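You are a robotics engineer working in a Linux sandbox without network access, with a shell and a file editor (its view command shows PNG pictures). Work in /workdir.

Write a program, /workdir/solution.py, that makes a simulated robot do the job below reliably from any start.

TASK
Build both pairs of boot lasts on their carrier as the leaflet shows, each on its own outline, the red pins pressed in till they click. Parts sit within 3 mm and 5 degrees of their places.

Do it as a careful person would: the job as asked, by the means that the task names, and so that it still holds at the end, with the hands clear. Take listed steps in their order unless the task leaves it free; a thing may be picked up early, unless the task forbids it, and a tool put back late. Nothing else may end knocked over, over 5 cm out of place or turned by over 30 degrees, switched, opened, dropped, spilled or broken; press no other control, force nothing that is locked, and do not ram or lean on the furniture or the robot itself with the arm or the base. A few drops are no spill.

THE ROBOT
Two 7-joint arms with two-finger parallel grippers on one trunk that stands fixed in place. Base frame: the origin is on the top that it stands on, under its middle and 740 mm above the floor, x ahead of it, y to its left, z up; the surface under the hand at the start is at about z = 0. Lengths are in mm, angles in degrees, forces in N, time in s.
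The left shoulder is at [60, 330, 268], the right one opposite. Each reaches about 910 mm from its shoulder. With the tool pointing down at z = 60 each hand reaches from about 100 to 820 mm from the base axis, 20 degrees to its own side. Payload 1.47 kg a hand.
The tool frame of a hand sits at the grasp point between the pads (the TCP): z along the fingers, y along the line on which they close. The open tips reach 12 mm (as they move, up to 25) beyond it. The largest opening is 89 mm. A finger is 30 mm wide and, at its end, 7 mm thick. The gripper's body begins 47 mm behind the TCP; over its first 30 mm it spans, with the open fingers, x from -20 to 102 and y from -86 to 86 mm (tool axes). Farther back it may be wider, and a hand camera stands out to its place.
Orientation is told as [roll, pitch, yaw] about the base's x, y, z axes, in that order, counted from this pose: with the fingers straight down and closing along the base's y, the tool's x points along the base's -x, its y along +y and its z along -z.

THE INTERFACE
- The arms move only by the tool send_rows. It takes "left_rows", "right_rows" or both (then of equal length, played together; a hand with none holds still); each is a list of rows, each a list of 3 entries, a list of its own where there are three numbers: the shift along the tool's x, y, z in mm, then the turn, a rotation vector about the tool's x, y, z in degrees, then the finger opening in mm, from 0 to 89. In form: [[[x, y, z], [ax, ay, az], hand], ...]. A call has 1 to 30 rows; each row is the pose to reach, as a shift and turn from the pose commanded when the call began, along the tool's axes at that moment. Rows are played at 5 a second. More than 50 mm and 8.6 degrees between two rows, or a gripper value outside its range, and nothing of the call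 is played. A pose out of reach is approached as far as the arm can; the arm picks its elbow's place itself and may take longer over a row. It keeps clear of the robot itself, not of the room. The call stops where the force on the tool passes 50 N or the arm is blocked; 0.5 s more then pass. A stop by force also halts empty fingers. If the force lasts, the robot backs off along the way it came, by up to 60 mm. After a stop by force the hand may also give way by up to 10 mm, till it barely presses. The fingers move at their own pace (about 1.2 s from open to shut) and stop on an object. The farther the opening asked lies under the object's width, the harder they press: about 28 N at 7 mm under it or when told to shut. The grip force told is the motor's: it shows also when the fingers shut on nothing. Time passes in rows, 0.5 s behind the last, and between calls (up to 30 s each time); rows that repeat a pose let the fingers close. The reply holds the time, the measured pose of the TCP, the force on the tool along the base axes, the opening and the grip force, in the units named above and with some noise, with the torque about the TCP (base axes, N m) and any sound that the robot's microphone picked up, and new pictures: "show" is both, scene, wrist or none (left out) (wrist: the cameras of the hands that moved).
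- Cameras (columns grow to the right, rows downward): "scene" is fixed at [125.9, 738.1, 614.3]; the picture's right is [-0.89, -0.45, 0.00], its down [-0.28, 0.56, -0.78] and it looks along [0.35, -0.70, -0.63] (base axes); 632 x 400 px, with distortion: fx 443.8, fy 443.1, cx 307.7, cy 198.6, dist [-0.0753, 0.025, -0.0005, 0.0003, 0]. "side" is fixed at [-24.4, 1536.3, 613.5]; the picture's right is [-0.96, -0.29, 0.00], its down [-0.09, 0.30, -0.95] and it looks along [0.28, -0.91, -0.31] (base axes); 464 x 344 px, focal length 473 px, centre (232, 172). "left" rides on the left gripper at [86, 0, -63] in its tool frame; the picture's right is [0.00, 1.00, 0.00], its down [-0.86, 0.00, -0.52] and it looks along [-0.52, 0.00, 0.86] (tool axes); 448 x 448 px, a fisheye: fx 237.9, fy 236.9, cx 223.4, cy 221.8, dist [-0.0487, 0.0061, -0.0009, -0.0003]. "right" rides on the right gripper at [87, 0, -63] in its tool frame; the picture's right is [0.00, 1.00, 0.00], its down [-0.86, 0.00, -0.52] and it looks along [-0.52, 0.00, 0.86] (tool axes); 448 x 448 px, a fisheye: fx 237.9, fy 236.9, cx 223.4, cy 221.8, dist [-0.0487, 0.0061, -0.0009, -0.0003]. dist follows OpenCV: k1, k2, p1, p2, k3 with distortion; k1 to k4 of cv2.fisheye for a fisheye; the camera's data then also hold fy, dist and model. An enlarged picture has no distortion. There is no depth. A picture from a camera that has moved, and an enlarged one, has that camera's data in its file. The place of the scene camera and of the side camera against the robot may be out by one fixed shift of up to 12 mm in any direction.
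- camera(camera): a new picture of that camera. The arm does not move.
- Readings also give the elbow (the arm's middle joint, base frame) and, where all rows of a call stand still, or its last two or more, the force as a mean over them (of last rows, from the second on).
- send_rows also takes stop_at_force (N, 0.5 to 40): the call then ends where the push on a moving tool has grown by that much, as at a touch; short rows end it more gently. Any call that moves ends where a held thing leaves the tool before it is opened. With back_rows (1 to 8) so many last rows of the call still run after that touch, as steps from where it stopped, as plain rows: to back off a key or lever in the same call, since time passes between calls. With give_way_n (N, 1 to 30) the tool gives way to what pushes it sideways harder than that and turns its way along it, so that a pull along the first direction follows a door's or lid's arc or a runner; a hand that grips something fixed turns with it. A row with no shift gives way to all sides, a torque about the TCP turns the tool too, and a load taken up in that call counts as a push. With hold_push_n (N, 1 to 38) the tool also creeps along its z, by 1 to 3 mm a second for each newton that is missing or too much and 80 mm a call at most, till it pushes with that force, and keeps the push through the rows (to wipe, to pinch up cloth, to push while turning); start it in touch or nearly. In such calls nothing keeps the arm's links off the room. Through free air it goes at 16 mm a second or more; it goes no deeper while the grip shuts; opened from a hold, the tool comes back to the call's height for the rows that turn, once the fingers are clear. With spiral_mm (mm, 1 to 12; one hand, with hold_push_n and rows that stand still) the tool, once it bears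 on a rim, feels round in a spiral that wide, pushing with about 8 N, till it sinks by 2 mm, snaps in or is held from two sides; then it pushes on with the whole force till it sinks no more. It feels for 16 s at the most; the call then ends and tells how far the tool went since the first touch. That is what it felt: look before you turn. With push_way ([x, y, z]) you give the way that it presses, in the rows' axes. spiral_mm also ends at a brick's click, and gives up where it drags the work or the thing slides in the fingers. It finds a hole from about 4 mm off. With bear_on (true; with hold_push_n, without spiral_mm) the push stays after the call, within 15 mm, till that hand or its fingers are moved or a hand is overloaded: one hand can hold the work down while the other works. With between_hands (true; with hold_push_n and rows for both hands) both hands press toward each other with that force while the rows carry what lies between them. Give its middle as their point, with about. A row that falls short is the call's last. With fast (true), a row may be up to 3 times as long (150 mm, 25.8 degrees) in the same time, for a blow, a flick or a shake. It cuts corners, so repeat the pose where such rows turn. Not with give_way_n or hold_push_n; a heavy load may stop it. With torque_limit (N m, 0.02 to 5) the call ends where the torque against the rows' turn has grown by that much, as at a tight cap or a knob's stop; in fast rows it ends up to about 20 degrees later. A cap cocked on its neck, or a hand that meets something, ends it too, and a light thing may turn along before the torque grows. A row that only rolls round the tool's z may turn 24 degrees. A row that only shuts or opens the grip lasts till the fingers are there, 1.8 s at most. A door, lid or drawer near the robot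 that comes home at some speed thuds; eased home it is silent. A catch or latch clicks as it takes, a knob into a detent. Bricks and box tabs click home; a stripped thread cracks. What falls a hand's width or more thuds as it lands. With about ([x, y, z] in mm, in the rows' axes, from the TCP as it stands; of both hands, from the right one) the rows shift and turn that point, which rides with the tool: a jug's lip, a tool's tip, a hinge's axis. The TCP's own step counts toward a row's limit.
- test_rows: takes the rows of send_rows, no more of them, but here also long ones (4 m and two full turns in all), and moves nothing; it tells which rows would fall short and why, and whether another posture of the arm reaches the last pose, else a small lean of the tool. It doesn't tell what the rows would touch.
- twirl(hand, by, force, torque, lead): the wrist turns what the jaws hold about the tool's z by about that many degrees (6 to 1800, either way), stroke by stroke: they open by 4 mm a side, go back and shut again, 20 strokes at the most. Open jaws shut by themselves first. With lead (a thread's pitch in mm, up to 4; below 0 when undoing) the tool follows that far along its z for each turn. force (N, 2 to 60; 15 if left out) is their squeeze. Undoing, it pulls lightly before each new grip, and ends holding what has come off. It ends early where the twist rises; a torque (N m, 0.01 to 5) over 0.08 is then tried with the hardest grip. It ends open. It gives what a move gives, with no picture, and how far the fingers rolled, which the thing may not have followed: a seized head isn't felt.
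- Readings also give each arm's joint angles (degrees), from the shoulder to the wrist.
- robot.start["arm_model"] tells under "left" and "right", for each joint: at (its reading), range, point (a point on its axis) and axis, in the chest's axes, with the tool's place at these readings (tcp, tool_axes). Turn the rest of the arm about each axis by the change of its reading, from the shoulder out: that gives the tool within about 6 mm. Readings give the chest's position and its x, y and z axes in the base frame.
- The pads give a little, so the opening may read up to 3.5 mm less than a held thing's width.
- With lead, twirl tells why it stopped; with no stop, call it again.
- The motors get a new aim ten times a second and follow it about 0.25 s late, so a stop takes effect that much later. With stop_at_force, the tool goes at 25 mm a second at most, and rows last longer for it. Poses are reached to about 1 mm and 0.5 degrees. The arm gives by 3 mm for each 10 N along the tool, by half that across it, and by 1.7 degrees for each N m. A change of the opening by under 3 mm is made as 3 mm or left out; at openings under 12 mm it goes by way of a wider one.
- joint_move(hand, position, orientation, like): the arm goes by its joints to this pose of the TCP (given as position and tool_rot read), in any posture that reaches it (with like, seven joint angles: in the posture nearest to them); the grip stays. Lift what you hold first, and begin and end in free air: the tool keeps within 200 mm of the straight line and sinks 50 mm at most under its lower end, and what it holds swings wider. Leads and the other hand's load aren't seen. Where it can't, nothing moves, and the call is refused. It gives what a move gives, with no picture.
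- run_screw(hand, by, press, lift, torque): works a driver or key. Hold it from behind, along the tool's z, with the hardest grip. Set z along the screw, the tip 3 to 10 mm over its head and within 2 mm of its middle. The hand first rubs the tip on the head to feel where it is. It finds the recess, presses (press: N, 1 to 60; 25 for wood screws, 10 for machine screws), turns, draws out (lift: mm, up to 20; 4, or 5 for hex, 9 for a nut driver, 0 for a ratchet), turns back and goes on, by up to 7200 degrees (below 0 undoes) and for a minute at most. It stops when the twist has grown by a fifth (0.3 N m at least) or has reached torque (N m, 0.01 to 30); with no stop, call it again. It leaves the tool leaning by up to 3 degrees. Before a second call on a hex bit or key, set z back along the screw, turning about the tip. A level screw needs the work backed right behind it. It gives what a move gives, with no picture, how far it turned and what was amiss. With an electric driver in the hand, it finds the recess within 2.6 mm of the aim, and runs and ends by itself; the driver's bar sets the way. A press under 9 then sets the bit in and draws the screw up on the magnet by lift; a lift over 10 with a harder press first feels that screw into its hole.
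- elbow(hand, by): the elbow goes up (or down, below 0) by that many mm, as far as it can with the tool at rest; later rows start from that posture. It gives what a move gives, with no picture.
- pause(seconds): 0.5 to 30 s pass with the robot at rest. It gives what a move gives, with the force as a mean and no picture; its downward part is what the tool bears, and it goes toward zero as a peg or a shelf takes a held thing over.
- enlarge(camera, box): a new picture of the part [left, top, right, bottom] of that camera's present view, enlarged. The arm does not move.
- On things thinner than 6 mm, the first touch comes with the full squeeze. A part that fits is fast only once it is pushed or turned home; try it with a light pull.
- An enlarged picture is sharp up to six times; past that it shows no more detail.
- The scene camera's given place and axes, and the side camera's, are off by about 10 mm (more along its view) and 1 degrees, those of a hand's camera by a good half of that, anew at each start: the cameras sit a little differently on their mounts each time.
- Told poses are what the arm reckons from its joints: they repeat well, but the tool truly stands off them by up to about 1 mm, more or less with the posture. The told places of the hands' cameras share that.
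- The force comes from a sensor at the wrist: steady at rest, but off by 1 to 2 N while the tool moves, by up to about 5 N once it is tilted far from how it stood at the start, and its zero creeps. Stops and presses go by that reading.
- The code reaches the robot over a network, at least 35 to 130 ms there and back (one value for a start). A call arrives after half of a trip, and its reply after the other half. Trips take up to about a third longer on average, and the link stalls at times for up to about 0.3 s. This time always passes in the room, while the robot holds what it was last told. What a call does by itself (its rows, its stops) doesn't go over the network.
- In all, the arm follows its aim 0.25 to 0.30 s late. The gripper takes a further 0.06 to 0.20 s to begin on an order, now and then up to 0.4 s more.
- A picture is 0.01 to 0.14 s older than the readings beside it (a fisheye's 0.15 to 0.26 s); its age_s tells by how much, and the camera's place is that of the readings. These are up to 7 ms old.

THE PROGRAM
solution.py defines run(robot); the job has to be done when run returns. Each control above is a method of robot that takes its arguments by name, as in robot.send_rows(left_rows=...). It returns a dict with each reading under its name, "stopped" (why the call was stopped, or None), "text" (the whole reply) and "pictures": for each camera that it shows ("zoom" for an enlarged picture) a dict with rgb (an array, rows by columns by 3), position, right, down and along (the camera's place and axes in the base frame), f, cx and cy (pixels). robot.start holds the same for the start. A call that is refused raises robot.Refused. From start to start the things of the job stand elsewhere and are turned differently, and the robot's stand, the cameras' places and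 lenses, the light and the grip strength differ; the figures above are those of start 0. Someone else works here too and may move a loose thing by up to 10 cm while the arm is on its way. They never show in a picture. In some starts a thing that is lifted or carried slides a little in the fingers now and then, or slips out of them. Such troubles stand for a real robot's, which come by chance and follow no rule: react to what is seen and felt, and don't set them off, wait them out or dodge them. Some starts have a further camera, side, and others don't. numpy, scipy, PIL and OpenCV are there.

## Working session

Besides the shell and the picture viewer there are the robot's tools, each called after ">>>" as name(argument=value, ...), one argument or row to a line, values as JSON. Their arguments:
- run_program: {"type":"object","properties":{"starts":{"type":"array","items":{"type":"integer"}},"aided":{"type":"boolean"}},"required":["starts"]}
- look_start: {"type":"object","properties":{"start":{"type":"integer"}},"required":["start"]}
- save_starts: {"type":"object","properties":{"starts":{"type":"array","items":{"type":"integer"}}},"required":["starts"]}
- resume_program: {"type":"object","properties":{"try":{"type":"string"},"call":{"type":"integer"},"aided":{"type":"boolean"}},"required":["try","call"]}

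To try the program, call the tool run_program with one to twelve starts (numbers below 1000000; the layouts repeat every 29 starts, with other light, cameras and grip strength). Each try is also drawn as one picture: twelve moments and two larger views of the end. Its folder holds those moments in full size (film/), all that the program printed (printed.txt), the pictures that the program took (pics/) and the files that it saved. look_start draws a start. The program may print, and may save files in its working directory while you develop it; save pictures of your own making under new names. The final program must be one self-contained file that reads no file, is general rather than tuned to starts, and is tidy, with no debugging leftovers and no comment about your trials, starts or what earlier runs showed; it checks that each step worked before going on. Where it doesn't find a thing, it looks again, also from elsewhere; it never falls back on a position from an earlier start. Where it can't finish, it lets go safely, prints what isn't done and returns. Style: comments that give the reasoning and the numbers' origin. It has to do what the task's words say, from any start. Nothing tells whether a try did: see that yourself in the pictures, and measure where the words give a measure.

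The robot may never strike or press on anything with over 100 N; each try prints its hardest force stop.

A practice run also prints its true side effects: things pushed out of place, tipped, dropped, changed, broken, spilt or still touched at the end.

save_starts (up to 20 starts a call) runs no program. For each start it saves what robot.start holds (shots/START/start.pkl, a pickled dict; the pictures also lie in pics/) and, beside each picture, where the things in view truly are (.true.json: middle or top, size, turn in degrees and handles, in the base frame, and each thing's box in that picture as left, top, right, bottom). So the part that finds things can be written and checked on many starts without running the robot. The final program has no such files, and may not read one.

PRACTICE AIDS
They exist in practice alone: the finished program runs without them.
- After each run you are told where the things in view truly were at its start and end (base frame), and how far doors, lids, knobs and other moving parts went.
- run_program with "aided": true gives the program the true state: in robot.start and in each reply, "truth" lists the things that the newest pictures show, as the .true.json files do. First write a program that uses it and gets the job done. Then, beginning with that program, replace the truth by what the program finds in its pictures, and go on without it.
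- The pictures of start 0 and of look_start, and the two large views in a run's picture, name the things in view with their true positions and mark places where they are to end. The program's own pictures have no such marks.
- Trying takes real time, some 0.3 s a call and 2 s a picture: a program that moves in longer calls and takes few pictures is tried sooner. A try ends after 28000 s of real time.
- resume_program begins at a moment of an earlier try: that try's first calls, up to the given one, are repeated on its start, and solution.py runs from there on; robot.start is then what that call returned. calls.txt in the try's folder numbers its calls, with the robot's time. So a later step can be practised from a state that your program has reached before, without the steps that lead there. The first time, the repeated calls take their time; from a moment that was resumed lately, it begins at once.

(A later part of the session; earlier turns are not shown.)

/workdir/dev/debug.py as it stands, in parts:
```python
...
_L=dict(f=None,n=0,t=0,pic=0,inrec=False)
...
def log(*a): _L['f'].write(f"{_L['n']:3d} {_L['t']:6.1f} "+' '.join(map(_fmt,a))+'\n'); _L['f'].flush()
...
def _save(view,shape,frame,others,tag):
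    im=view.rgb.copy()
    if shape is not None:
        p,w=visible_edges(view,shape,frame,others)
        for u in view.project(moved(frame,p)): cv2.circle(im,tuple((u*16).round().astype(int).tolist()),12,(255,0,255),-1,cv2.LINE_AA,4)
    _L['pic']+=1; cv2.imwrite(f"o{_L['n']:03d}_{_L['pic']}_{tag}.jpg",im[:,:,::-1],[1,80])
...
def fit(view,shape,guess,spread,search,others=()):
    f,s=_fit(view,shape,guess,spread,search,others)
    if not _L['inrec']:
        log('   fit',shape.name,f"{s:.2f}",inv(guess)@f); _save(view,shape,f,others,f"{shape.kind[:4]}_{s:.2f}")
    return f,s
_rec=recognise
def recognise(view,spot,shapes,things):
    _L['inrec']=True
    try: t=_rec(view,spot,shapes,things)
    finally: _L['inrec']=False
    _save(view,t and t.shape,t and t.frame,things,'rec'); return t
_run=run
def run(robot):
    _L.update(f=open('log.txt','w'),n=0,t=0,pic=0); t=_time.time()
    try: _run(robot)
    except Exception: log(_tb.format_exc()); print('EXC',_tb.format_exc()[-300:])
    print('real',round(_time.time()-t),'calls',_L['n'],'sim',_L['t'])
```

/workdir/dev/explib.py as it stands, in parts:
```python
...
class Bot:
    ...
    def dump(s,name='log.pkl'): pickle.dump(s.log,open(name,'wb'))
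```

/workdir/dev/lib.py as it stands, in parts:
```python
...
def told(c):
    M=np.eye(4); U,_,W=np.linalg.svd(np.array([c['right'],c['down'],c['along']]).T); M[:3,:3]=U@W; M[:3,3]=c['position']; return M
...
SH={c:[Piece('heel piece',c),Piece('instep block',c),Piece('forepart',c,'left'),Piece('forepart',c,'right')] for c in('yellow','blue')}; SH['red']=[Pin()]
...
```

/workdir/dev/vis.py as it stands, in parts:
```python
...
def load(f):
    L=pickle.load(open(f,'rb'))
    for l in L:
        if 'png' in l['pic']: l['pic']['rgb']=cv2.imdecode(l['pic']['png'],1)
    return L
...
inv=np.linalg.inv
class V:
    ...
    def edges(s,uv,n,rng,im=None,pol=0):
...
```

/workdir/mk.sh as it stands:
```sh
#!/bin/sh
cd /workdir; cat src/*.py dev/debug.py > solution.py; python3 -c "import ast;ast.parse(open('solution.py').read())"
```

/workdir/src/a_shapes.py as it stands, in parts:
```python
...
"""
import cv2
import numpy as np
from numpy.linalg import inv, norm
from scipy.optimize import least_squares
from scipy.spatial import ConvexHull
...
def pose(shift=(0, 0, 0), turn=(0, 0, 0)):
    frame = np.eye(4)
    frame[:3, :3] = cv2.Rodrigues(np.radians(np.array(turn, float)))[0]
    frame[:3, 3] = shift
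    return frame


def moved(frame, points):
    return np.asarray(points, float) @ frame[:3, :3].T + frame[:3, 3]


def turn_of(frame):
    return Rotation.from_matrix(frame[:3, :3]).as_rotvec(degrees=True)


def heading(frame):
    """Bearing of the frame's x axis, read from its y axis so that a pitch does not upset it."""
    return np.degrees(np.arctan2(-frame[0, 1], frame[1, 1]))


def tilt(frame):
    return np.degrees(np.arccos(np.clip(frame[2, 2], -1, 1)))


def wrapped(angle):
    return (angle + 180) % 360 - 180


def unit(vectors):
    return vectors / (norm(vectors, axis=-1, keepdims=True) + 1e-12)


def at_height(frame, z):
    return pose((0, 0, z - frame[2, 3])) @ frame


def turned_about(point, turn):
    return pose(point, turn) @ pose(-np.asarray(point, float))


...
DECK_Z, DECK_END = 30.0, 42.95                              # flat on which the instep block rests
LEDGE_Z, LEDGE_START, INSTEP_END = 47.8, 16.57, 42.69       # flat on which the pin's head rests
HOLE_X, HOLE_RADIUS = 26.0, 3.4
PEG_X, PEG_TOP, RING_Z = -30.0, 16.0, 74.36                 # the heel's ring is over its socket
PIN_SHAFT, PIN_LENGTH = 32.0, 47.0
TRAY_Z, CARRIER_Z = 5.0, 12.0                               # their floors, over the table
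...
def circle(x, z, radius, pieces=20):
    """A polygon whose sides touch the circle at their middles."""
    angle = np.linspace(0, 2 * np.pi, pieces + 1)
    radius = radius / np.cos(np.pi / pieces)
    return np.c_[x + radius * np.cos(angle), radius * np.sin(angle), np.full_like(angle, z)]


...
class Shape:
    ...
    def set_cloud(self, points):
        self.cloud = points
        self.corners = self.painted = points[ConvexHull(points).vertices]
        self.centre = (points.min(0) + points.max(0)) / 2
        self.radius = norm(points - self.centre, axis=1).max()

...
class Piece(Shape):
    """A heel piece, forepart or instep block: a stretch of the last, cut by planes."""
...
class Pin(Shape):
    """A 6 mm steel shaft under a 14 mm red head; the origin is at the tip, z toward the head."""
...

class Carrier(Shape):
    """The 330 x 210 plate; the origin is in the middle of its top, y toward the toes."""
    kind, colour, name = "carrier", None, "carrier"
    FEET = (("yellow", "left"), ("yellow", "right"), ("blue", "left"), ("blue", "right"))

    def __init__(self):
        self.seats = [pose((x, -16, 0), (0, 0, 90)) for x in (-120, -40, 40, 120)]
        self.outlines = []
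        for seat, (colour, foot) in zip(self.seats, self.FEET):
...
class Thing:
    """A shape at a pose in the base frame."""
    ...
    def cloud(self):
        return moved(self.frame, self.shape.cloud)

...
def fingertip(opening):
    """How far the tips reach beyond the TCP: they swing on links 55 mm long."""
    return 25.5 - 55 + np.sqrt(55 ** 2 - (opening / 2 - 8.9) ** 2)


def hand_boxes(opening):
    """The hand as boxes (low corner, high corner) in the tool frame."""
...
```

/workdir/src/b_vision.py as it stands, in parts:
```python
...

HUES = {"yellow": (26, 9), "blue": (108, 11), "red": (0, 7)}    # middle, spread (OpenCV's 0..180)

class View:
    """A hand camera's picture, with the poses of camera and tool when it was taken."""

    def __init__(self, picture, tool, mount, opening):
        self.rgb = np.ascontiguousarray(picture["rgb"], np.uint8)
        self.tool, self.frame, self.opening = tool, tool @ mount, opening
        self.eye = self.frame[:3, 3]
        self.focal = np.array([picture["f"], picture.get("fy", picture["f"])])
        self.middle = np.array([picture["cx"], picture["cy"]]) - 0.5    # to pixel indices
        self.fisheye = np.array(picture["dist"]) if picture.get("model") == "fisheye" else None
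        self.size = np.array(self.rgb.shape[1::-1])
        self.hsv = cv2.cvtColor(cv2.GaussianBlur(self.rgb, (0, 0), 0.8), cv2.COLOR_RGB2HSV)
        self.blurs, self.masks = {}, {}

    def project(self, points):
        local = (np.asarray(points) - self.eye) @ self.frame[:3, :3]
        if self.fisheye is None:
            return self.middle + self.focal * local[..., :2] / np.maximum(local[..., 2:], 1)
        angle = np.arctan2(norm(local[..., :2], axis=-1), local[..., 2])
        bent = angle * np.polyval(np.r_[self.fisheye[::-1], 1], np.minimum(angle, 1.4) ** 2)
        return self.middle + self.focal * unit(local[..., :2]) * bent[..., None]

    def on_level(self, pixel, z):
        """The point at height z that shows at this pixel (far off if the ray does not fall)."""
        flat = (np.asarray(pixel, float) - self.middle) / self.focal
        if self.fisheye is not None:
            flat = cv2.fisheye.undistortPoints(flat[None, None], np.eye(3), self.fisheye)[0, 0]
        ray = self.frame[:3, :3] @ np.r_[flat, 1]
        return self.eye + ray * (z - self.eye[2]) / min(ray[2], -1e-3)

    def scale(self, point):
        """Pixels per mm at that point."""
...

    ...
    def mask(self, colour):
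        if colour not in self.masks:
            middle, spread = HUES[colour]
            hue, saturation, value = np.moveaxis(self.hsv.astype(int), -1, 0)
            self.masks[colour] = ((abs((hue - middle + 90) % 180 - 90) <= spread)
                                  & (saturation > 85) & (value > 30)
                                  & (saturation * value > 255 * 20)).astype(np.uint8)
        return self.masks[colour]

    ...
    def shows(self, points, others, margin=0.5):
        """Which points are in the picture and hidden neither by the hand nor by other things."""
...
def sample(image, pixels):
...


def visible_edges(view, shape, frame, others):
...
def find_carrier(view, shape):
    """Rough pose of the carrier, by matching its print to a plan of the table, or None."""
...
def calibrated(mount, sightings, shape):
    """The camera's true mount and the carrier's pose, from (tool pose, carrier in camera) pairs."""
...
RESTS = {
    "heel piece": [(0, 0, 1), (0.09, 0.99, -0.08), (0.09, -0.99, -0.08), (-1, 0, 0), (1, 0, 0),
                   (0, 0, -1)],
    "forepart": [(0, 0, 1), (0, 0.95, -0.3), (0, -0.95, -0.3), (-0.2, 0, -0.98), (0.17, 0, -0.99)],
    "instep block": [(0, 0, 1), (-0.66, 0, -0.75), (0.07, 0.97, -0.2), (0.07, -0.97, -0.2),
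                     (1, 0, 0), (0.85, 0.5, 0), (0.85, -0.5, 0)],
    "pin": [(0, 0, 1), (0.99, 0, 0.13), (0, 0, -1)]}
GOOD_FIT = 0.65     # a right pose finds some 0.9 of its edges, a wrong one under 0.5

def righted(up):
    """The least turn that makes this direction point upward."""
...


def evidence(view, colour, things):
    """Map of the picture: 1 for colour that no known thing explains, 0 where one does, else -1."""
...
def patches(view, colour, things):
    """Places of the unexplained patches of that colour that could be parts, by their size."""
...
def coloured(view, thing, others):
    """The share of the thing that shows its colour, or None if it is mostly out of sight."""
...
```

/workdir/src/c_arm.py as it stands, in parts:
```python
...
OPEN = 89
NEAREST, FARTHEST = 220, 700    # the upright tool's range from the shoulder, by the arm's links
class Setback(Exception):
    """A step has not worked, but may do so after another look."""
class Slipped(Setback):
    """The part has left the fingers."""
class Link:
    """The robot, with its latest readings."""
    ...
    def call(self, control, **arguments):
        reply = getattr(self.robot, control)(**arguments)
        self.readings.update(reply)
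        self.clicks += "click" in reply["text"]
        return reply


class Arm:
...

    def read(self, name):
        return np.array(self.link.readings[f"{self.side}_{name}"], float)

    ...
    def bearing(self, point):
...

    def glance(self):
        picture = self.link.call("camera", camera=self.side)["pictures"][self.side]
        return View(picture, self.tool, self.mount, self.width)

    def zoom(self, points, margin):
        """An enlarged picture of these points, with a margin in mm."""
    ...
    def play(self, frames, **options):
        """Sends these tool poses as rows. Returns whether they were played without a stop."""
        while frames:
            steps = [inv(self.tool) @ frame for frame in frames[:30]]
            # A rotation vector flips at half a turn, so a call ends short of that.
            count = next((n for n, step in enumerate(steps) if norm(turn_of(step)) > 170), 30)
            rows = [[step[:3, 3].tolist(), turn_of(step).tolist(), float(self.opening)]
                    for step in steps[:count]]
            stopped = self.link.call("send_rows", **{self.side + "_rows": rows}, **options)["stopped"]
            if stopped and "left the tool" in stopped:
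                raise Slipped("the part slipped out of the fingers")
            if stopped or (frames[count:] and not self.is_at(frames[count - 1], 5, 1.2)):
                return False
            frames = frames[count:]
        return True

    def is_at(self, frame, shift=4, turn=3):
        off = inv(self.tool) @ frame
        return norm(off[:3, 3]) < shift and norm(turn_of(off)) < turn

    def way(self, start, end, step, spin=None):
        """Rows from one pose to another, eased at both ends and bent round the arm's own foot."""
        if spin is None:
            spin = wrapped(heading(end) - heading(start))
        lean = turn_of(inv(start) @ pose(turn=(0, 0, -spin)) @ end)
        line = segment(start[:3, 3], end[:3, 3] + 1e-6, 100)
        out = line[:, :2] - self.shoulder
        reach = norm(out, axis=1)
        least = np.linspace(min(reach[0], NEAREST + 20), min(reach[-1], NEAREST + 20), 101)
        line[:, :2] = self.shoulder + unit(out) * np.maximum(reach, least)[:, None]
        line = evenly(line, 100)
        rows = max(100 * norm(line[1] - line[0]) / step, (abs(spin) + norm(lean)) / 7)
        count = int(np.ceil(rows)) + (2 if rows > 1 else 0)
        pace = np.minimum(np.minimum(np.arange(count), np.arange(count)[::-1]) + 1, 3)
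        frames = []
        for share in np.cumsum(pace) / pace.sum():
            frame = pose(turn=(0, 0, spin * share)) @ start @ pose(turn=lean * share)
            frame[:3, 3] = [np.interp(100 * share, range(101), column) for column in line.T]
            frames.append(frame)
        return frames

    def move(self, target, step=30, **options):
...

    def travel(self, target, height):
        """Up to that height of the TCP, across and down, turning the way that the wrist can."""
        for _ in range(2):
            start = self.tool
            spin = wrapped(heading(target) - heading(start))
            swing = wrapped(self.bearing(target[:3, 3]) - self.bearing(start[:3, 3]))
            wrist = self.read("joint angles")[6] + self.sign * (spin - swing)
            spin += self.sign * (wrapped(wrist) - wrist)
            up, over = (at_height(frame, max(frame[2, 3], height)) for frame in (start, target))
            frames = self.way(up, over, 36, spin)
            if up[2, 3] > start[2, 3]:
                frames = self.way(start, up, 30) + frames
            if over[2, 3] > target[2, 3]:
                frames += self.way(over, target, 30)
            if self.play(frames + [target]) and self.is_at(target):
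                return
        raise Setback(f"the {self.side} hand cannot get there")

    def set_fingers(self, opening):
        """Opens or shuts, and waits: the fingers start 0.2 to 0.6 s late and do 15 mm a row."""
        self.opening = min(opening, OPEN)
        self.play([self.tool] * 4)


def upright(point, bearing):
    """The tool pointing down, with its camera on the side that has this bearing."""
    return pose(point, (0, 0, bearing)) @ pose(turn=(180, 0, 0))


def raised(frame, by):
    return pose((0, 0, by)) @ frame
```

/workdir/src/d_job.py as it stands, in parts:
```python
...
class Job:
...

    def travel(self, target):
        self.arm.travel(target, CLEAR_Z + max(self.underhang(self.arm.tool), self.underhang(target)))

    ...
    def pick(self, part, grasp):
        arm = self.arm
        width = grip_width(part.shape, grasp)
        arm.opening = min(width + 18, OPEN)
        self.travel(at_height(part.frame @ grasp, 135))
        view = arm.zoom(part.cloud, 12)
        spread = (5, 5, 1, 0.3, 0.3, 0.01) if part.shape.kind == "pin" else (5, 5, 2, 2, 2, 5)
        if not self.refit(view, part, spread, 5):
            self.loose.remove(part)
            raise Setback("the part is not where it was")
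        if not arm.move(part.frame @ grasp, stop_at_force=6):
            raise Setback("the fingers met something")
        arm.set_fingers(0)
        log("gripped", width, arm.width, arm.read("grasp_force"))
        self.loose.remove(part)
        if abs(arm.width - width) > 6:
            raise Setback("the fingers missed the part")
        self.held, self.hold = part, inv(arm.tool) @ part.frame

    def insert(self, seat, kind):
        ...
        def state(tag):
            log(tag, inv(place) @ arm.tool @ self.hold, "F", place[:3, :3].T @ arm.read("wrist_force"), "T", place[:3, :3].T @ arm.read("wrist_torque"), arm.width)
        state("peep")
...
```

View /tmp/m.png

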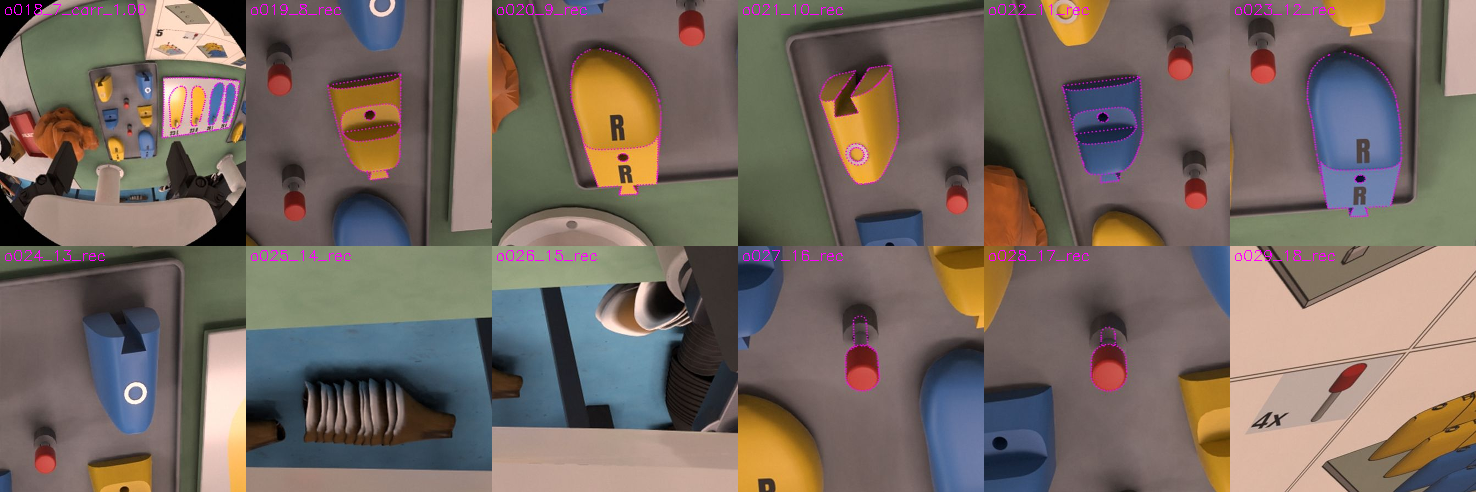

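```bash
cd /workdir/dev && cat > t5.py <<'EOF'
from lib import *
import json
res={c:[] for c in('yellow','blue','red','white','tray')}; G=[]
for n in list(range(0,48)):
    s=pickle.load(open(f'../shots/{n}/start.pkl','rb'))
    for h in('left','right'):
        tr=json.load(open(f'../shots/{n}/pics/000_{h}.true.json'))['things']
        tool=np.eye(4); tool[:3,3]=s[h+'_position']; tool[:3,:3]=Rotation.from_euler('xyz',s[h+'_tool_rot'],degrees=True).as_matrix()@np.diag([-1,1,-1])
        v=View(s['pictures'][h],tool,inv(tool)@told(s['pictures'][h]),89)
        b=v.rgb[395:435,150:300].reshape(-1,3).astype(float); body=np.median(b,0)
        c=[t for t in tr if t['name']=='last carrier']
        if not c: continue
        C=pose((*c[0]['centre'][:2],12),(0,0,c[0]['yaw'])); P=moved(C,np.array([(x,y,0) for x in(-80,0,80,-150,150) for y in range(-70,0,5)])); P=P[v.shows(P,[])]
        w=sample(v.rgb,v.project(P)[None])[0].astype(float); w=w[w.max(1)<250]; w=np.median(w,0) if len(w)>5 else np.ones(3)*np.nan
        G.append(np.r_[body/body[1],w/w[1],body[1],w[1]])
        for t in tr:
            col=t['name'].split()[0]
            if col in HUES and col!='red' and norm(np.array(t['centre'])-v.eye)<420:
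                l,tp,r,bt=np.clip(t['box'],0,447); px=v.rgb[tp:bt,l:r].reshape(-1,3).astype(float)
                if len(px)<300: continue
                o=[]
                for g in(np.ones(3),body.min()/body):
                    hs=cv2.cvtColor((px*g).astype(np.uint8)[None],cv2.COLOR_RGB2HSV)[0]; o.append(hs)
                m=(abs(o[1][:,0].astype(int)-HUES[col][0])<14)&(o[1][:,1]>70)
                if m.sum()>100: res[col].append(np.r_[np.median(o[0][m],0),np.median(o[1][m],0)])
G=np.array(G); print(G[np.argsort(G[:,0]/G[:,2])][::6]); r=G[:,3:6]/G[:,:3]; print('white/body',np.nanpercentile(r,[2,50,98],axis=0))
for c in('yellow','blue'): print(c,np.percentile(res[c],[0,2,50,98,100],axis=0))
EOF
python3 t5.py
```

```text
[[  0.94   1.     1.1    0.93   1.     1.11 159.   182.5 ]
 [  0.92   1.     1.05   0.94   1.     1.06 163.   188.  ]
 [  0.93   1.     1.04   0.94   1.     1.07 157.   190.  ]
 [  0.93   1.     1.03   0.96   1.     1.05 149.   199.  ]
 [  0.94   1.     1.02   0.95   1.     1.05 148.   198.  ]
 [  0.94   1.     1.01   0.96   1.     1.04 158.   179.5 ]
 [  0.97   1.     1.02   0.97   1.     1.02 151.   189.  ]
 [  0.96   1.     1.     0.96   1.     1.02 190.   229.  ]
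 [  0.96   1.     0.99   0.96   1.     1.02 158.   214.  ]
 [  0.98   1.     0.99   0.98   1.     1.01 183.   181.  ]
 [  0.96   1.     0.97   0.96   1.     0.99 138.   161.  ]
 [  0.98   1.     0.97   0.97   1.     1.   180.   203.5 ]
 [  1.01   1.     0.99   1.02   1.     1.01 152.   172.  ]
 [  1.01   1.     0.97   1.01   1.     0.98 174.   191.  ]
 [  1.03   1.     0.97   1.02   1.     0.98 151.   186.  ]
 [  1.02   1.     0.94   1.03   1.     0.97 172.   207.  ]]
white/body [[0.98 1.   0.99]
 [1.   1.   1.02]
 [1.04 1.   1.04]]
yellow [[ 19.   139.    75.    21.   144.    75.  ]
 [ 21.   148.48 106.86  22.   156.48 105.24]
 [ 24.   183.   157.    22.   187.   155.  ]
 [ 26.   201.76 228.    23.   201.38 228.  ]
 [ 26.   208.   248.    24.   205.   248.  ]]
blue [[105.   120.    85.   107.   143.    83.  ]
 [106.   139.58  91.72 107.   145.    89.  ]
 [107.   157.   139.   108.   153.   135.  ]
 [109.   172.14 191.14 108.   164.   179.  ]
 [109.   177.   213.   108.   168.   195.  ]]
```

```bash
cd /workdir && python3 - <<'EOF'
s=open('src/b_vision.py').read()
s=s.replace("""    def __init__(self, picture, tool, mount, opening):
        self.rgb = np.ascontiguousarray(picture["rgb"], np.uint8)""","""    def __init__(self, picture, tool, mount, opening, balance=1):
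        self.rgb = np.ascontiguousarray(picture["rgb"] * balance, np.uint8)""").replace('"yellow": (26, 9)','"yellow": (25, 8)')
open('src/b_vision.py','w').write(s)
s=open('src/c_arm.py').read()
s=s.replace("self.tool, self.mount, self.width)","self.tool, self.mount, self.width, self.balance)")
s=s.replace("""
    def read(self""","""        # The gripper's grey body fills the foot of the picture and tells the colour cast.
        grey = np.median(self.lens["rgb"][-53:-13, 150:300], axis=(0, 1)) + 1
        self.balance = grey.min() / grey

    def read(self""")
s=s.replace("""    def set_fingers""","""    def straighten(self):
        \"\"\"Rows let the elbow wander till a joint meets its end; this stands it up again.\"\"\"
        joints = self.read("joint angles")
        if abs(joints[2]) > 30:
            tool = at_height(self.tool, max(self.tool[2, 3], 190))
            self.move(tool)
            joints[[0, 2, 4]] = -self.sign * self.bearing(tool[:3, 3]), 0, 0
            self.link.call("joint_move", hand=self.side, position=self.read("position").tolist(),
                           orientation=self.read("tool_rot").tolist(), like=joints.tolist())
            log("straight", joints, self.read("joint angles"))

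    def set_fingers""")
open('src/c_arm.py','w').write(s)
s=open('src/d_job.py').read()
s=s.replace("""        self.travel(at_height(part.frame @ grasp, 135))
""","""        self.travel(at_height(part.frame @ grasp, 190))
        arm.straighten()
        arm.move(at_height(part.frame @ grasp, 135))
""")
open('src/d_job.py','w').write(s)
EOF
sed -i "s/print('EXC',_tb.format_exc()\[-300:\])/print('EXC',_tb.format_exc().split('\\\\n')[-2])/" dev/debug.py; ./mk.sh; tail -4 dev/debug.py
```

```text
    _L.update(f=open('log.txt','w'),n=0,t=0,pic=0); t=_time.time()
    try: _run(robot)
    except Exception: log(_tb.format_exc()); print('EXC',_tb.format_exc().split('\n')[-2])
    print('real',round(_time.time()-t),'calls',_L['n'],'sim',_L['t'])
```

>>> run_program(
  starts=[3,5],
)

```text
start 3: the program ran to its end; ended at 366 s after 214 calls; force stops 0; side effects: none; picture: runs/013_start3/film.png
truly, at the start (base frame, mm): last carrier middle [400.0, -17.0, 14.0], turned -97.0 degrees; yellow heel piece middle [533.0, 302.0, 42.0], turned -5.0 degrees; yellow left forepart middle [239.0, -239.0, 25.0], turned -6.0 degrees; yellow instep block middle [418.0, 214.0, 27.0], turned -5.0 degrees; yellow heel piece middle [464.0, -273.0, 42.0], turned -11.0 degrees; yellow right forepart middle [309.0, 338.0, 25.0], turned -10.0 degrees; yellow instep block middle [347.0, -363.0, 27.0], turned -11.0 degrees; blue heel piece middle [514.0, 199.0, 42.0], turned -7.0 degrees; blue left forepart middle [230.0, -347.0, 26.0], turned -8.0 degrees; blue instep block middle [433.0, 319.0, 27.0], turned -7.0 degrees; blue heel piece middle [444.0, -376.0, 42.0], turned -12.0 degrees; blue right forepart middle [300.0, 233.0, 26.0], turned -11.0 degrees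; blue instep block middle [364.0, -258.0, 27.0], turned -12.0 degrees; red lock pin middle [385.0, 273.0, 28.0], turned 82.0 degrees; red lock pin middle [474.0, 260.0, 28.0], turned 82.0 degrees; red lock pin middle [315.0, -305.0, 28.0], turned 81.0 degrees
truly, at the end (base frame, mm): last carrier middle [400.0, -17.0, 14.0], turned -97.0 degrees; yellow heel piece middle [372.0, 107.0, 49.0], turned -8.0 degrees; yellow left forepart middle [443.0, 97.0, 32.0], turned -7.0 degrees; yellow instep block middle [493.0, 216.0, 27.0], turned -5.0 degrees; yellow heel piece middle [363.0, 28.0, 49.0], turned -6.0 degrees; yellow right forepart middle [434.0, 22.0, 32.0], turned -7.0 degrees; yellow instep block middle [347.0, -363.0, 27.0], turned -11.0 degrees; blue heel piece middle [340.0, -131.0, 49.0], turned -7.0 degrees; blue left forepart middle [431.0, -63.0, 33.0], turned -7.0 degrees; blue instep block middle [433.0, 319.0, 27.0], turned -7.0 degrees; blue heel piece middle [350.0, -51.0, 49.0], turned -7.0 degrees; blue right forepart middle [420.0, -138.0, 33.0], turned -7.0 degrees; blue instep block middle [364.0, -258.0, 27.0], turned -12.0 degrees; red lock pin middle [385.0, 273.0, 28.0], turned 82.0 degrees; red lock pin middle [474.0, 260.0, 28.0], turned 82.0 degrees; red lock pin middle [315.0, -305.0, 28.0], turned 81.0 degrees
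EXC <run_path>.Setback: the fingers missed the part
real 382 calls 214 sim 366.0

start 5: the program ran to its end; ended at 129 s after 81 calls; force stops 0; side effects: none; picture: runs/013_start5/film.png
truly, at the start (base frame, mm): last carrier middle [395.0, -18.0, 14.0], turned -83.0 degrees; yellow heel piece middle [452.0, 316.0, 42.0], turned 10.0 degrees; yellow left forepart middle [287.0, -269.0, 25.0], turned 4.0 degrees; yellow instep block middle [364.0, 201.0, 27.0], turned 10.0 degrees; yellow heel piece middle [514.0, -262.0, 42.0], turned -1.0 degrees; yellow right forepart middle [226.0, 292.0, 25.0], turned 5.0 degrees; yellow instep block middle [415.0, -372.0, 27.0], turned -1.0 degrees; blue heel piece middle [461.0, 213.0, 42.0], turned 8.0 degrees; blue left forepart middle [297.0, -376.0, 26.0], turned 2.0 degrees; blue instep block middle [351.0, 307.0, 27.0], turned 8.0 degrees; blue heel piece middle [513.0, -367.0, 42.0], turned -2.0 degrees; blue right forepart middle [246.0, 188.0, 26.0], turned 4.0 degrees; blue instep block middle [414.0, -266.0, 27.0], turned -2.0 degrees; red lock pin middle [317.0, 249.0, 28.0], turned 97.0 degrees; red lock pin middle [406.0, 260.0, 28.0], turned 97.0 degrees; red lock pin middle [373.0, -320.0, 28.0], turned 91.0 degrees
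truly, at the end (base frame, mm): last carrier middle [395.0, -18.0, 14.0], turned -83.0 degrees; yellow heel piece middle [337.0, 96.0, 49.0], turned 7.0 degrees; yellow left forepart middle [287.0, -269.0, 25.0], turned 4.0 degrees; yellow instep block middle [364.0, 201.0, 27.0], turned 10.0 degrees; yellow heel piece middle [391.0, -47.0, 49.0], turned 2.0 degrees; yellow right forepart middle [226.0, 292.0, 25.0], turned 5.0 degrees; yellow instep block middle [415.0, -372.0, 27.0], turned -1.0 degrees; blue heel piece middle [461.0, 213.0, 42.0], turned 8.0 degrees; blue left forepart middle [297.0, -376.0, 26.0], turned 2.0 degrees; blue instep block middle [351.0, 307.0, 27.0], turned 8.0 degrees; blue heel piece middle [513.0, -367.0, 42.0], turned -2.0 degrees; blue right forepart middle [246.0, 188.0, 26.0], turned 4.0 degrees; blue instep block middle [414.0, -266.0, 27.0], turned -2.0 degrees; red lock pin middle [317.0, 249.0, 28.0], turned 97.0 degrees; red lock pin middle [406.0, 260.0, 28.0], turned 97.0 degrees; red lock pin middle [373.0, -320.0, 28.0], turned 91.0 degrees
EXC <run_path>.Slipped: the part slipped out of the fingers
real 131 calls 81 sim 129.1
```

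```bash
cd /workdir && grep "straight\|TEXT" runs/013_start3/log.txt | cut -c1-200 | head -8; sed -n '/===== 0 yellow left/,$p' runs/013_start3/log.txt | grep -v " J \|straight\|STOP\|^  File\|^    " | awk 'NR<20 || /in3|placed|gripped|instep/' | cut -c1-170; grep -B4 Traceback runs/013_start5/log.txt | cut -c1-200
```

```text
 56   80.6 straight [  3.3 -18.6   0.  117.4   0.   60.6  14. ] [  5.5   4.5  -2.3 118.    0.4  57.7  -2. ]
 77  115.1 straight [  7.8 -23.7   0.  131.    0.   60.7  39.1] [ 26.   -8.3 -17.7 132.   -3.   56.   21.3]
173  288.1 straight [ -4.3 -95.3   0.  164.3   0.  109.2  58.3] [ 20.3 -73.3 -18.7 168.1 -17.1  87.7  24.4]
131  204.8 ===== 0 yellow left forepart
135  214.1    fit yellow left forepart 0.99 [-0.6 -0.3 -0.3]r[ 0.6 -0.1  0. ]
137  221.9 gripped 51.37 51.50 28.1
139  226.4    fit yellow left forepart 0.95 [-1.2  0.  -0.2]r[-0.6  0.2  0.4]
139  226.4 hold [-35.4   0.1 -30.5]r[-0.9  0.4  0.1]
140  226.4    fit yellow heel piece 0.97 [ 0.4 -0.1  0.3]r[-0.1 -0.  -0.1]
140  226.4 peep [-60.3 -75.2  88.9]r[-0.9  0.2  0.5] F [ 0.2 -0.3 -1.1] T [0. 0. 0.] 51.50
141  228.6 entry [ 0.8 -0.3 78.4]r[-0.1  0.   0. ] F [ 0.5 -0.1 -1.1] T [0.  0.1 0. ] 51.50
142  228.6    fit yellow left forepart 0.95 [ 0.1 -0.  -0. ]r[ 0.  -0.   0.1]
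142  228.6 hold [-35.3   0.1 -30.6]r[-0.9  0.4  0.2]
143  229.7 entry [ 0.4  0.8 76. ]r[ 0.3  0.3 -0.4] F [ 0.3 -0.2 -0.9] T [0.  0.1 0. ] 51.50
144  232.3 in [ 1.1  0.1 66.2]r[ 0.  -0.   0.2] F [ 0.2 -0.3 -0.8] T [0. 0. 0.] 51.50
145  236.7 in3 [ 1.4 -0.2  3.1]r[ 0.  -0.   0.2] F [ 0.1 -0.1 -1.1] T [0. 0. 0.] 51.50
146  239.3 home [ 1.7 -0.1  0.2]r[ 0.  -0.   0.2] F [ 0.4 -0.4  0.4] T [0. 0. 0.] 51.50
147  239.3    fit yellow left forepart 0.96 [ 0. -0.  0.]r[-0.   0.   0.1]
147  239.3 hold [-35.3   0.1 -30.5]r[-0.9  0.4  0.2]
147  239.3 home [ 1.7 -0.1  0.2]r[-0.   0.   0.3] F [ 0.4 -0.4  0.4] T [0. 0. 0.] 51.50
150  243.2    fit yellow left forepart 0.99 [-0.   0.7 -0.4]r[ 0.7 -0.2 -0.2]
150  243.2 placed [ 1.7  0.6 -0.1]r[ 0.7 -0.2  0. ]
156  258.5 gripped 51.37 51.50 27.3
164  273.0 in3 [1.3 0.4 2.3]r[ 0.2 -0.3 -0.1] F [-0.3  0.2 -1.2] T [-0. -0.  0.] 51.50
169  279.3 placed [1.4 0.  0.5]r[-0.5 -0.1 -0.1]
177  296.8 gripped 54.96 55.50 27.3
185  311.1 in3 [ 0.3 -0.   2.5]r[ 0.1  0.1 -0.2] F [ 0.7 -0.  -1.3] T [0.  0.1 0. ] 55.50
190  317.2 placed [ 0.5 -0.2  1.1]r[ 0.2  1.7 -0.5]
196  332.4 gripped 54.96 55.50 27.2
204  347.1 in3 [0.2 0.2 2.5]r[-0.   0.2 -0. ] F [-0.2  0.4 -1.3] T [-0.1 -0.   0. ] 55.50
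209  353.5 placed [ 0.2 -0.2  0.6]r[-0.3  0.5 -0. ]
209  353.5 ===== 0 yellow instep block
212  358.4    fit yellow instep block 0.99 [-0.   0.9 -0.6]r[ 0.3 -0.1 -0.1]
214  366.0 gripped 44.70 0.00 22.3
 80  125.2 gripped 38.93 39.20 26.9
 81  129.1    STOP stopped in row 18 (right hand): the held thing left the tool; the commanded pose is now th
 81  129.1    J right [39.1, 3.1, 9.3, 129.1, -0.7, 47.7, 42.5] [359.3, 6.7, 138.5] [-0.1, 0.1, -173.6]
 81  129.1    TEXT heard: thud
 81  129.1 Traceback (most recent call last):
```

```bash
cd /workdir && python3 - <<'EOF'
s=open('src/a_shapes.py').read()
s=s.replace("import cv2\n","from collections import Counter, namedtuple\n\nimport cv2\n")
s=s.replace("class Carrier(Shape):",'''class Holder(Shape):
    """The bush on a tray in which a pin stands."""
    kind, colour = "holder", None

    def __init__(self):
        self.set_cloud(np.vstack([circle(0, z, 8, 12) for z in range(0, 21, 4)]))

    def solid(self, points, inset):
        return (norm(points[..., :2], axis=-1) < 8 - inset) & (abs(points[..., 2] - 10) < 10 - inset)


class Carrier(Shape):''')
s=s.replace("def turned_about(",'''def raised(frame, by):
    return pose((0, 0, by)) @ frame


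def turned_about(''')
s=s.replace("def wrapped(",'''def lean(tool):
    """How far the tool is from pointing straight down."""
    return 180 - tilt(tool)


def close(a, b, shift, turn):
    off = inv(a) @ b
    return norm(off[:3, 3]) < shift and norm(turn_of(off)) < turn


def wrapped(''')
s=s.rstrip('\n')+'''


def hand_corners(opening):
    boxes = hand_boxes(opening)
    return np.stack([boxes[:, pick, (0, 1, 2)] for pick in np.ndindex(2, 2, 2)], 1).reshape(-1, 3)


def hand_meets(tool, opening, points, margin):
    local = moved(inv(tool), points)
    local = local[(abs(local[:, 1]) < 100) & (abs(local[:, 0] - 30) < 92) & (local[:, 2] < 30)]
    return any(((local > low - margin) & (local < high + margin)).all(1).any()
               for low, high in hand_boxes(opening))


'''
open('src/a_shapes.py','w').write(s)

s=open('src/b_vision.py').read()
s=s.replace('''HUES = {"yellow": (25, 8), "blue": (108, 11), "red": (0, 7)}    # middle, spread (OpenCV's 0..180)''','''# Hue, its spread (OpenCV's 0..180) and least saturation, with the colour cast taken out.
HUES = {"yellow": (25, 8, 85), "blue": (108, 10, 80), "red": (0, 7, 85), "green": (68, 20, 35)}''')
s=s.replace("middle, spread = HUES[colour]","middle, spread, least = HUES[colour]").replace("(saturation > 85)","(saturation > least)").replace("(saturation * value > 255 * 20)","(saturation * value > 60 * least)")
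a=s.index("def recognise")
s=s[:a]+'''def recognise(view, spot, shapes, things, askew):
    """The part, of these shapes, that best explains the coloured patch at the spot, or None.

    Outlines of its possible poses are matched to the patch, and the best are fitted to the
    edges. With askew it may lean on or lie on top of other things.
    """
    small = shapes[0].kind == "pin"
    shrink = max(view.scale(spot) * (0.7 if small else 1.5), 1)
    score_map = cv2.resize(evidence(view, shapes[0].colour, things), None, fx=1 / shrink,
                           fy=1 / shrink, interpolation=cv2.INTER_AREA)
    pixel = view.project(spot)

    def matches(shape, up, floor):
        rest = righted(up) @ pose(-shape.painted.mean(0))
        height = floor - moved(rest, shape.corners)[:, 2].min()
        place = view.on_level(pixel, height)
        for yaw in range(0, 360, 360 if small and up[0] == 0 else 15):
            frame = pose(place, (0, 0, yaw)) @ rest
            ring = view.project(moved(frame, shape.painted)) / shrink
            corner = ring.min(0)
            stencil = cv2.fillConvexPoly(
                np.zeros(np.ceil(ring.max(0) - corner + 1).astype(int)[::-1], np.float32),
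                cv2.convexHull((ring - corner).round().astype(np.int32)), 1)
            _, score, _, found = cv2.minMaxLoc(cv2.filter2D(
                score_map, -1, stencil, anchor=(0, 0), borderType=cv2.BORDER_CONSTANT))
            shift = view.on_level(pixel + (found - corner) * shrink, height) - place
            yield score, shape, pose(shift) @ frame

    def best(guesses, count):
        guesses = sorted(guesses, key=lambda guess: -guess[0])
        return [guess for guess in guesses[:count] if guess[0] > 0.75 * guesses[0][0]]

    guesses = []
    for shape in shapes:
        ups = [up for up in ALL_WAYS if not small or up[1] == 0 <= up[0]]
        for up in ups if askew else RESTS[shape.kind]:
            for floor in (8, 45) if askew else (TRAY_Z,):
                guesses += best(matches(shape, up, floor), 24 if small else 4)
    found, found_share = None, GOOD_FIT
    spread = (15, 15, 15, 12, 12, 15) if askew else (8, 8, 5, 5, 5, 15)
    for _, shape, frame in best(guesses, 90 if askew else 26):
        frame, share = fit(view, shape, frame, spread, 3 if small else 6, things)
        if 0.35 < share < 0.85:     # perhaps half way there
            frame, share = fit(view, shape, frame, spread, 3 if small else 6, things)
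        if share > found_share:
            found, found_share = Thing(shape, frame), share
    return found


'''
s=s.replace("GOOD_FIT = 0.65","ALL_WAYS = [up for up in np.mgrid[-2:3, -2:3, -2:3].reshape(3, -1).T if abs(up).max() == 2]\nGOOD_FIT = 0.65")
open('src/b_vision.py','w').write(s)

s=open('src/c_arm.py').read()
s=s[:s.index("def raised(")]
s=s.replace('''self.clicks += "click" in reply["text"]''','''self.clicks += "click" in str(reply.get("heard"))''')
s=s.replace('''        reply = getattr(self.robot, control)(**arguments)
''','''        try:
            reply = getattr(self.robot, control)(**arguments)
        except self.robot.Refused as refusal:
            raise Setback(f"the robot refused: {refusal}") from None
''')
a=s.index("    def is_at("); b=s.index("    def way(")
s=s[:a]+s[b:]
s=s.replace("not self.is_at(frames[count - 1], 5, 1.2)","not close(self.tool, frames[count - 1], 8, 1.5)")
a=s.index("    def travel("); b=s.index("    def set_fingers")
s=s[:a]+'''    def travel(self, target, height):
        """Up to that height of the TCP, across and down, turning the way that the wrist can."""
        for attempt in range(3):
            start = self.tool
            spin = wrapped(heading(target) - heading(start))
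            spin += self.sign * (wrapped(self.wrist_at(target)) - self.wrist_at(target))
            up, over = (at_height(frame, max(frame[2, 3], height)) for frame in (start, target))
            frames = self.way(up, over, 36, spin)
            if up[2, 3] > start[2, 3]:
                frames = self.way(start, up, 30) + frames
            if over[2, 3] > target[2, 3]:
                frames += self.way(over, target, 30)
            self.play(frames + [target])
            if close(self.tool, target, 4, 2):
                return
            if self.link.readings["stopped"]:
                break
            if attempt == 1:
                self.straighten(at_height(target, max(target[2, 3], height + 60)))
        raise Setback(f"the {self.side} hand cannot get there")

    def wrist_at(self, target):
        """What the last joint would come to, turning the short way; it ends at 175 degrees."""
        spin = wrapped(heading(target) - heading(self.tool))
        swing = wrapped(self.bearing(target[:3, 3]) - self.bearing(self.tool[:3, 3]))
        return self.read("joint angles")[6] + self.sign * (spin - swing)

    def straighten(self, target):
        """Goes there by the joints, with the elbow upright; the tool may sink by 50 on the way."""
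        if self.tool[2, 3] < target[2, 3] - 5:
            self.move(at_height(self.tool, target[2, 3]))
        joints = self.read("joint angles")
        joints[::2] = -self.sign * self.bearing(target[:3, 3]), 0, 0, wrapped(self.wrist_at(target))
        turn = Rotation.from_matrix((target @ pose(turn=(0, 180, 0)))[:3, :3])
        self.link.call("joint_move", hand=self.side, position=target[:3, 3].tolist(),
                       orientation=turn.as_euler("xyz", degrees=True).tolist(), like=joints.tolist())

'''+s[b:]
open('src/c_arm.py','w').write(s)
EOF
cat > src/d_plan.py <<'EOF'
# ---------------------------------------------------------------- planning grips

# Where the pads may close on a part, best first: along which of its axes, and about which point.
PINCHES = {
    "heel piece": [("y", (-20, 0, 32)), ("x", (-28, 0, 32)), ("x", (-28, 0, 44)),
                   ("z", (-20, 0, 37))],
    "forepart": [("y", (34, 0, 24)), ("y", (48, 0, 16)), ("z", (24, 12, 15)), ("z", (24, -12, 15))],
    "instep block": [("y", (23, 0, 50)), ("y", (20, 0, 40)), ("x", (17, 0, 40)),
                     ("z", (6, 0, 51))],
    "pin": [("y", (0, 0, 39.5))]}
# Where that point may lie on the pads (tool x, z), best first. A pin's head is taken with a
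# corner of the pads, which then clear the instep block or, for a fallen pin, the floor.
PAD_SPOTS = [(0, 6), (0, 13), (-7, 14), (7, 14)]
PIN_PAD_SPOTS = [(-8, 20.5), (8, 20.5), (-11, 21.5), (11, 21.5), (0, 20.5)]
# Slants (which way is up) from which a part that is let go on the table settles on its sole.
# Its weight then lies at least 10 degrees inside the edge on which it stands.
SLANTS = {
    "heel piece": [(0, 0.12, 0.99), (0, -0.12, 0.99), (-0.3, 0, 0.95), (0.25, 0, 0.97)],
    "forepart": [(0, 0.6, 0.8), (0, -0.6, 0.8), (0.7, 0, 0.7), (0.88, 0, 0.47), (-0.88, 0, 0.47)],
    "instep block": [(0, 0.42, 0.91), (0, -0.42, 0.91), (-0.7, 0, 0.7), (0.42, 0, 0.91)],
    "pin": []}
STEEPEST = 62       # beyond this lean the hand's body comes down to the table
SECOND_GRIP = 6     # the cost of setting a part down and taking it anew; a lean of 35 costs 1
Grasp = namedtuple("Grasp", "hold width cost")      # hold: the part's pose in the tool frame


def grasps_on(shape):
    """Every way of closing the fingers on the part in which only the pads touch it."""
    closing = {"x": (0, 0, 90), "y": (0, 0, 0), "z": (90, 0, 0)}
    spots = PIN_PAD_SPOTS if shape.kind == "pin" else PAD_SPOTS
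    grasps = []
    for rank, (axis, point) in enumerate(PINCHES[shape.kind]):
        for flip, roll, spot in np.ndindex(2, 48, len(spots)):
            tool = (pose(point, closing[axis]) @ pose(turn=(180 * flip, 0, 0))
                    @ pose(turn=(0, 7.5 * roll, 0)) @ pose((-spots[spot][0], 0, -spots[spot][1])))
            x, y, z = moved(inv(tool), shape.cloud).T
            between = y[(abs(x) < 15) & (z > -14) & (z < 23)]
            tool, width = tool @ pose((0, (between.min() + between.max()) / 2, 0)), np.ptp(between)
            if not hand_meets(tool, width + 5, shape.cloud, 1.5):
                # The camera sees more edges from the toe's side than from the round heel's.
                grasps.append(Grasp(inv(tool), width, 0.4 * rank + 0.3 * spot + (1 - tool[0, 0]) / 2))
    return grasps


def alike(shape, frame):
    """The poses that come to the same as this one: a pin may be turned about its axis."""
    if shape.kind != "pin":
        return [frame]
    if tilt(frame) > 10:    # the pads are to close level
        frame = frame @ pose(turn=(0, 0, np.degrees(np.arctan2(frame[2, 1], frame[2, 0]))))
    return [frame @ pose(turn=(0, 0, turn)) for turn in range(0, 360, 30)]


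def lowest(shape, frame):
    return (shape.corners @ frame[2, :3]).min() + frame[2, 3]


def above_floor(tool, width, floor):
    """Whether the pads clear the floor, and the rest of the hand also a tray's rim."""
    for opening in (width, min(width + 18, OPEN)):
        heights = moved(tool, hand_corners(opening))[:, 2] - floor
        if heights[:80].min() < 0.5 or heights[80:].min() < 14:
            return False
    return True


def lean_cost(tool):
    return (lean(tool) / 35) ** 2 if lean(tool) < STEEPEST else np.inf


def layings(shape, hold, width):
    """(Cost, tool pose) of the ways to set the held part down on the table, at the origin."""
    ways = []
    for up in RESTS[shape.kind] + SLANTS[shape.kind]:
        if shape.kind == "pin" and up[2] == 1 or hold[2, :3] @ up > -0.4:
            continue
        frame = righted(up) @ pose(-shape.centre)
        tool = raised(frame, -lowest(shape, frame)) @ inv(hold)
        if up in SLANTS[shape.kind]:
            still_to_do = SECOND_GRIP + 3 * (1.1 - up[2])
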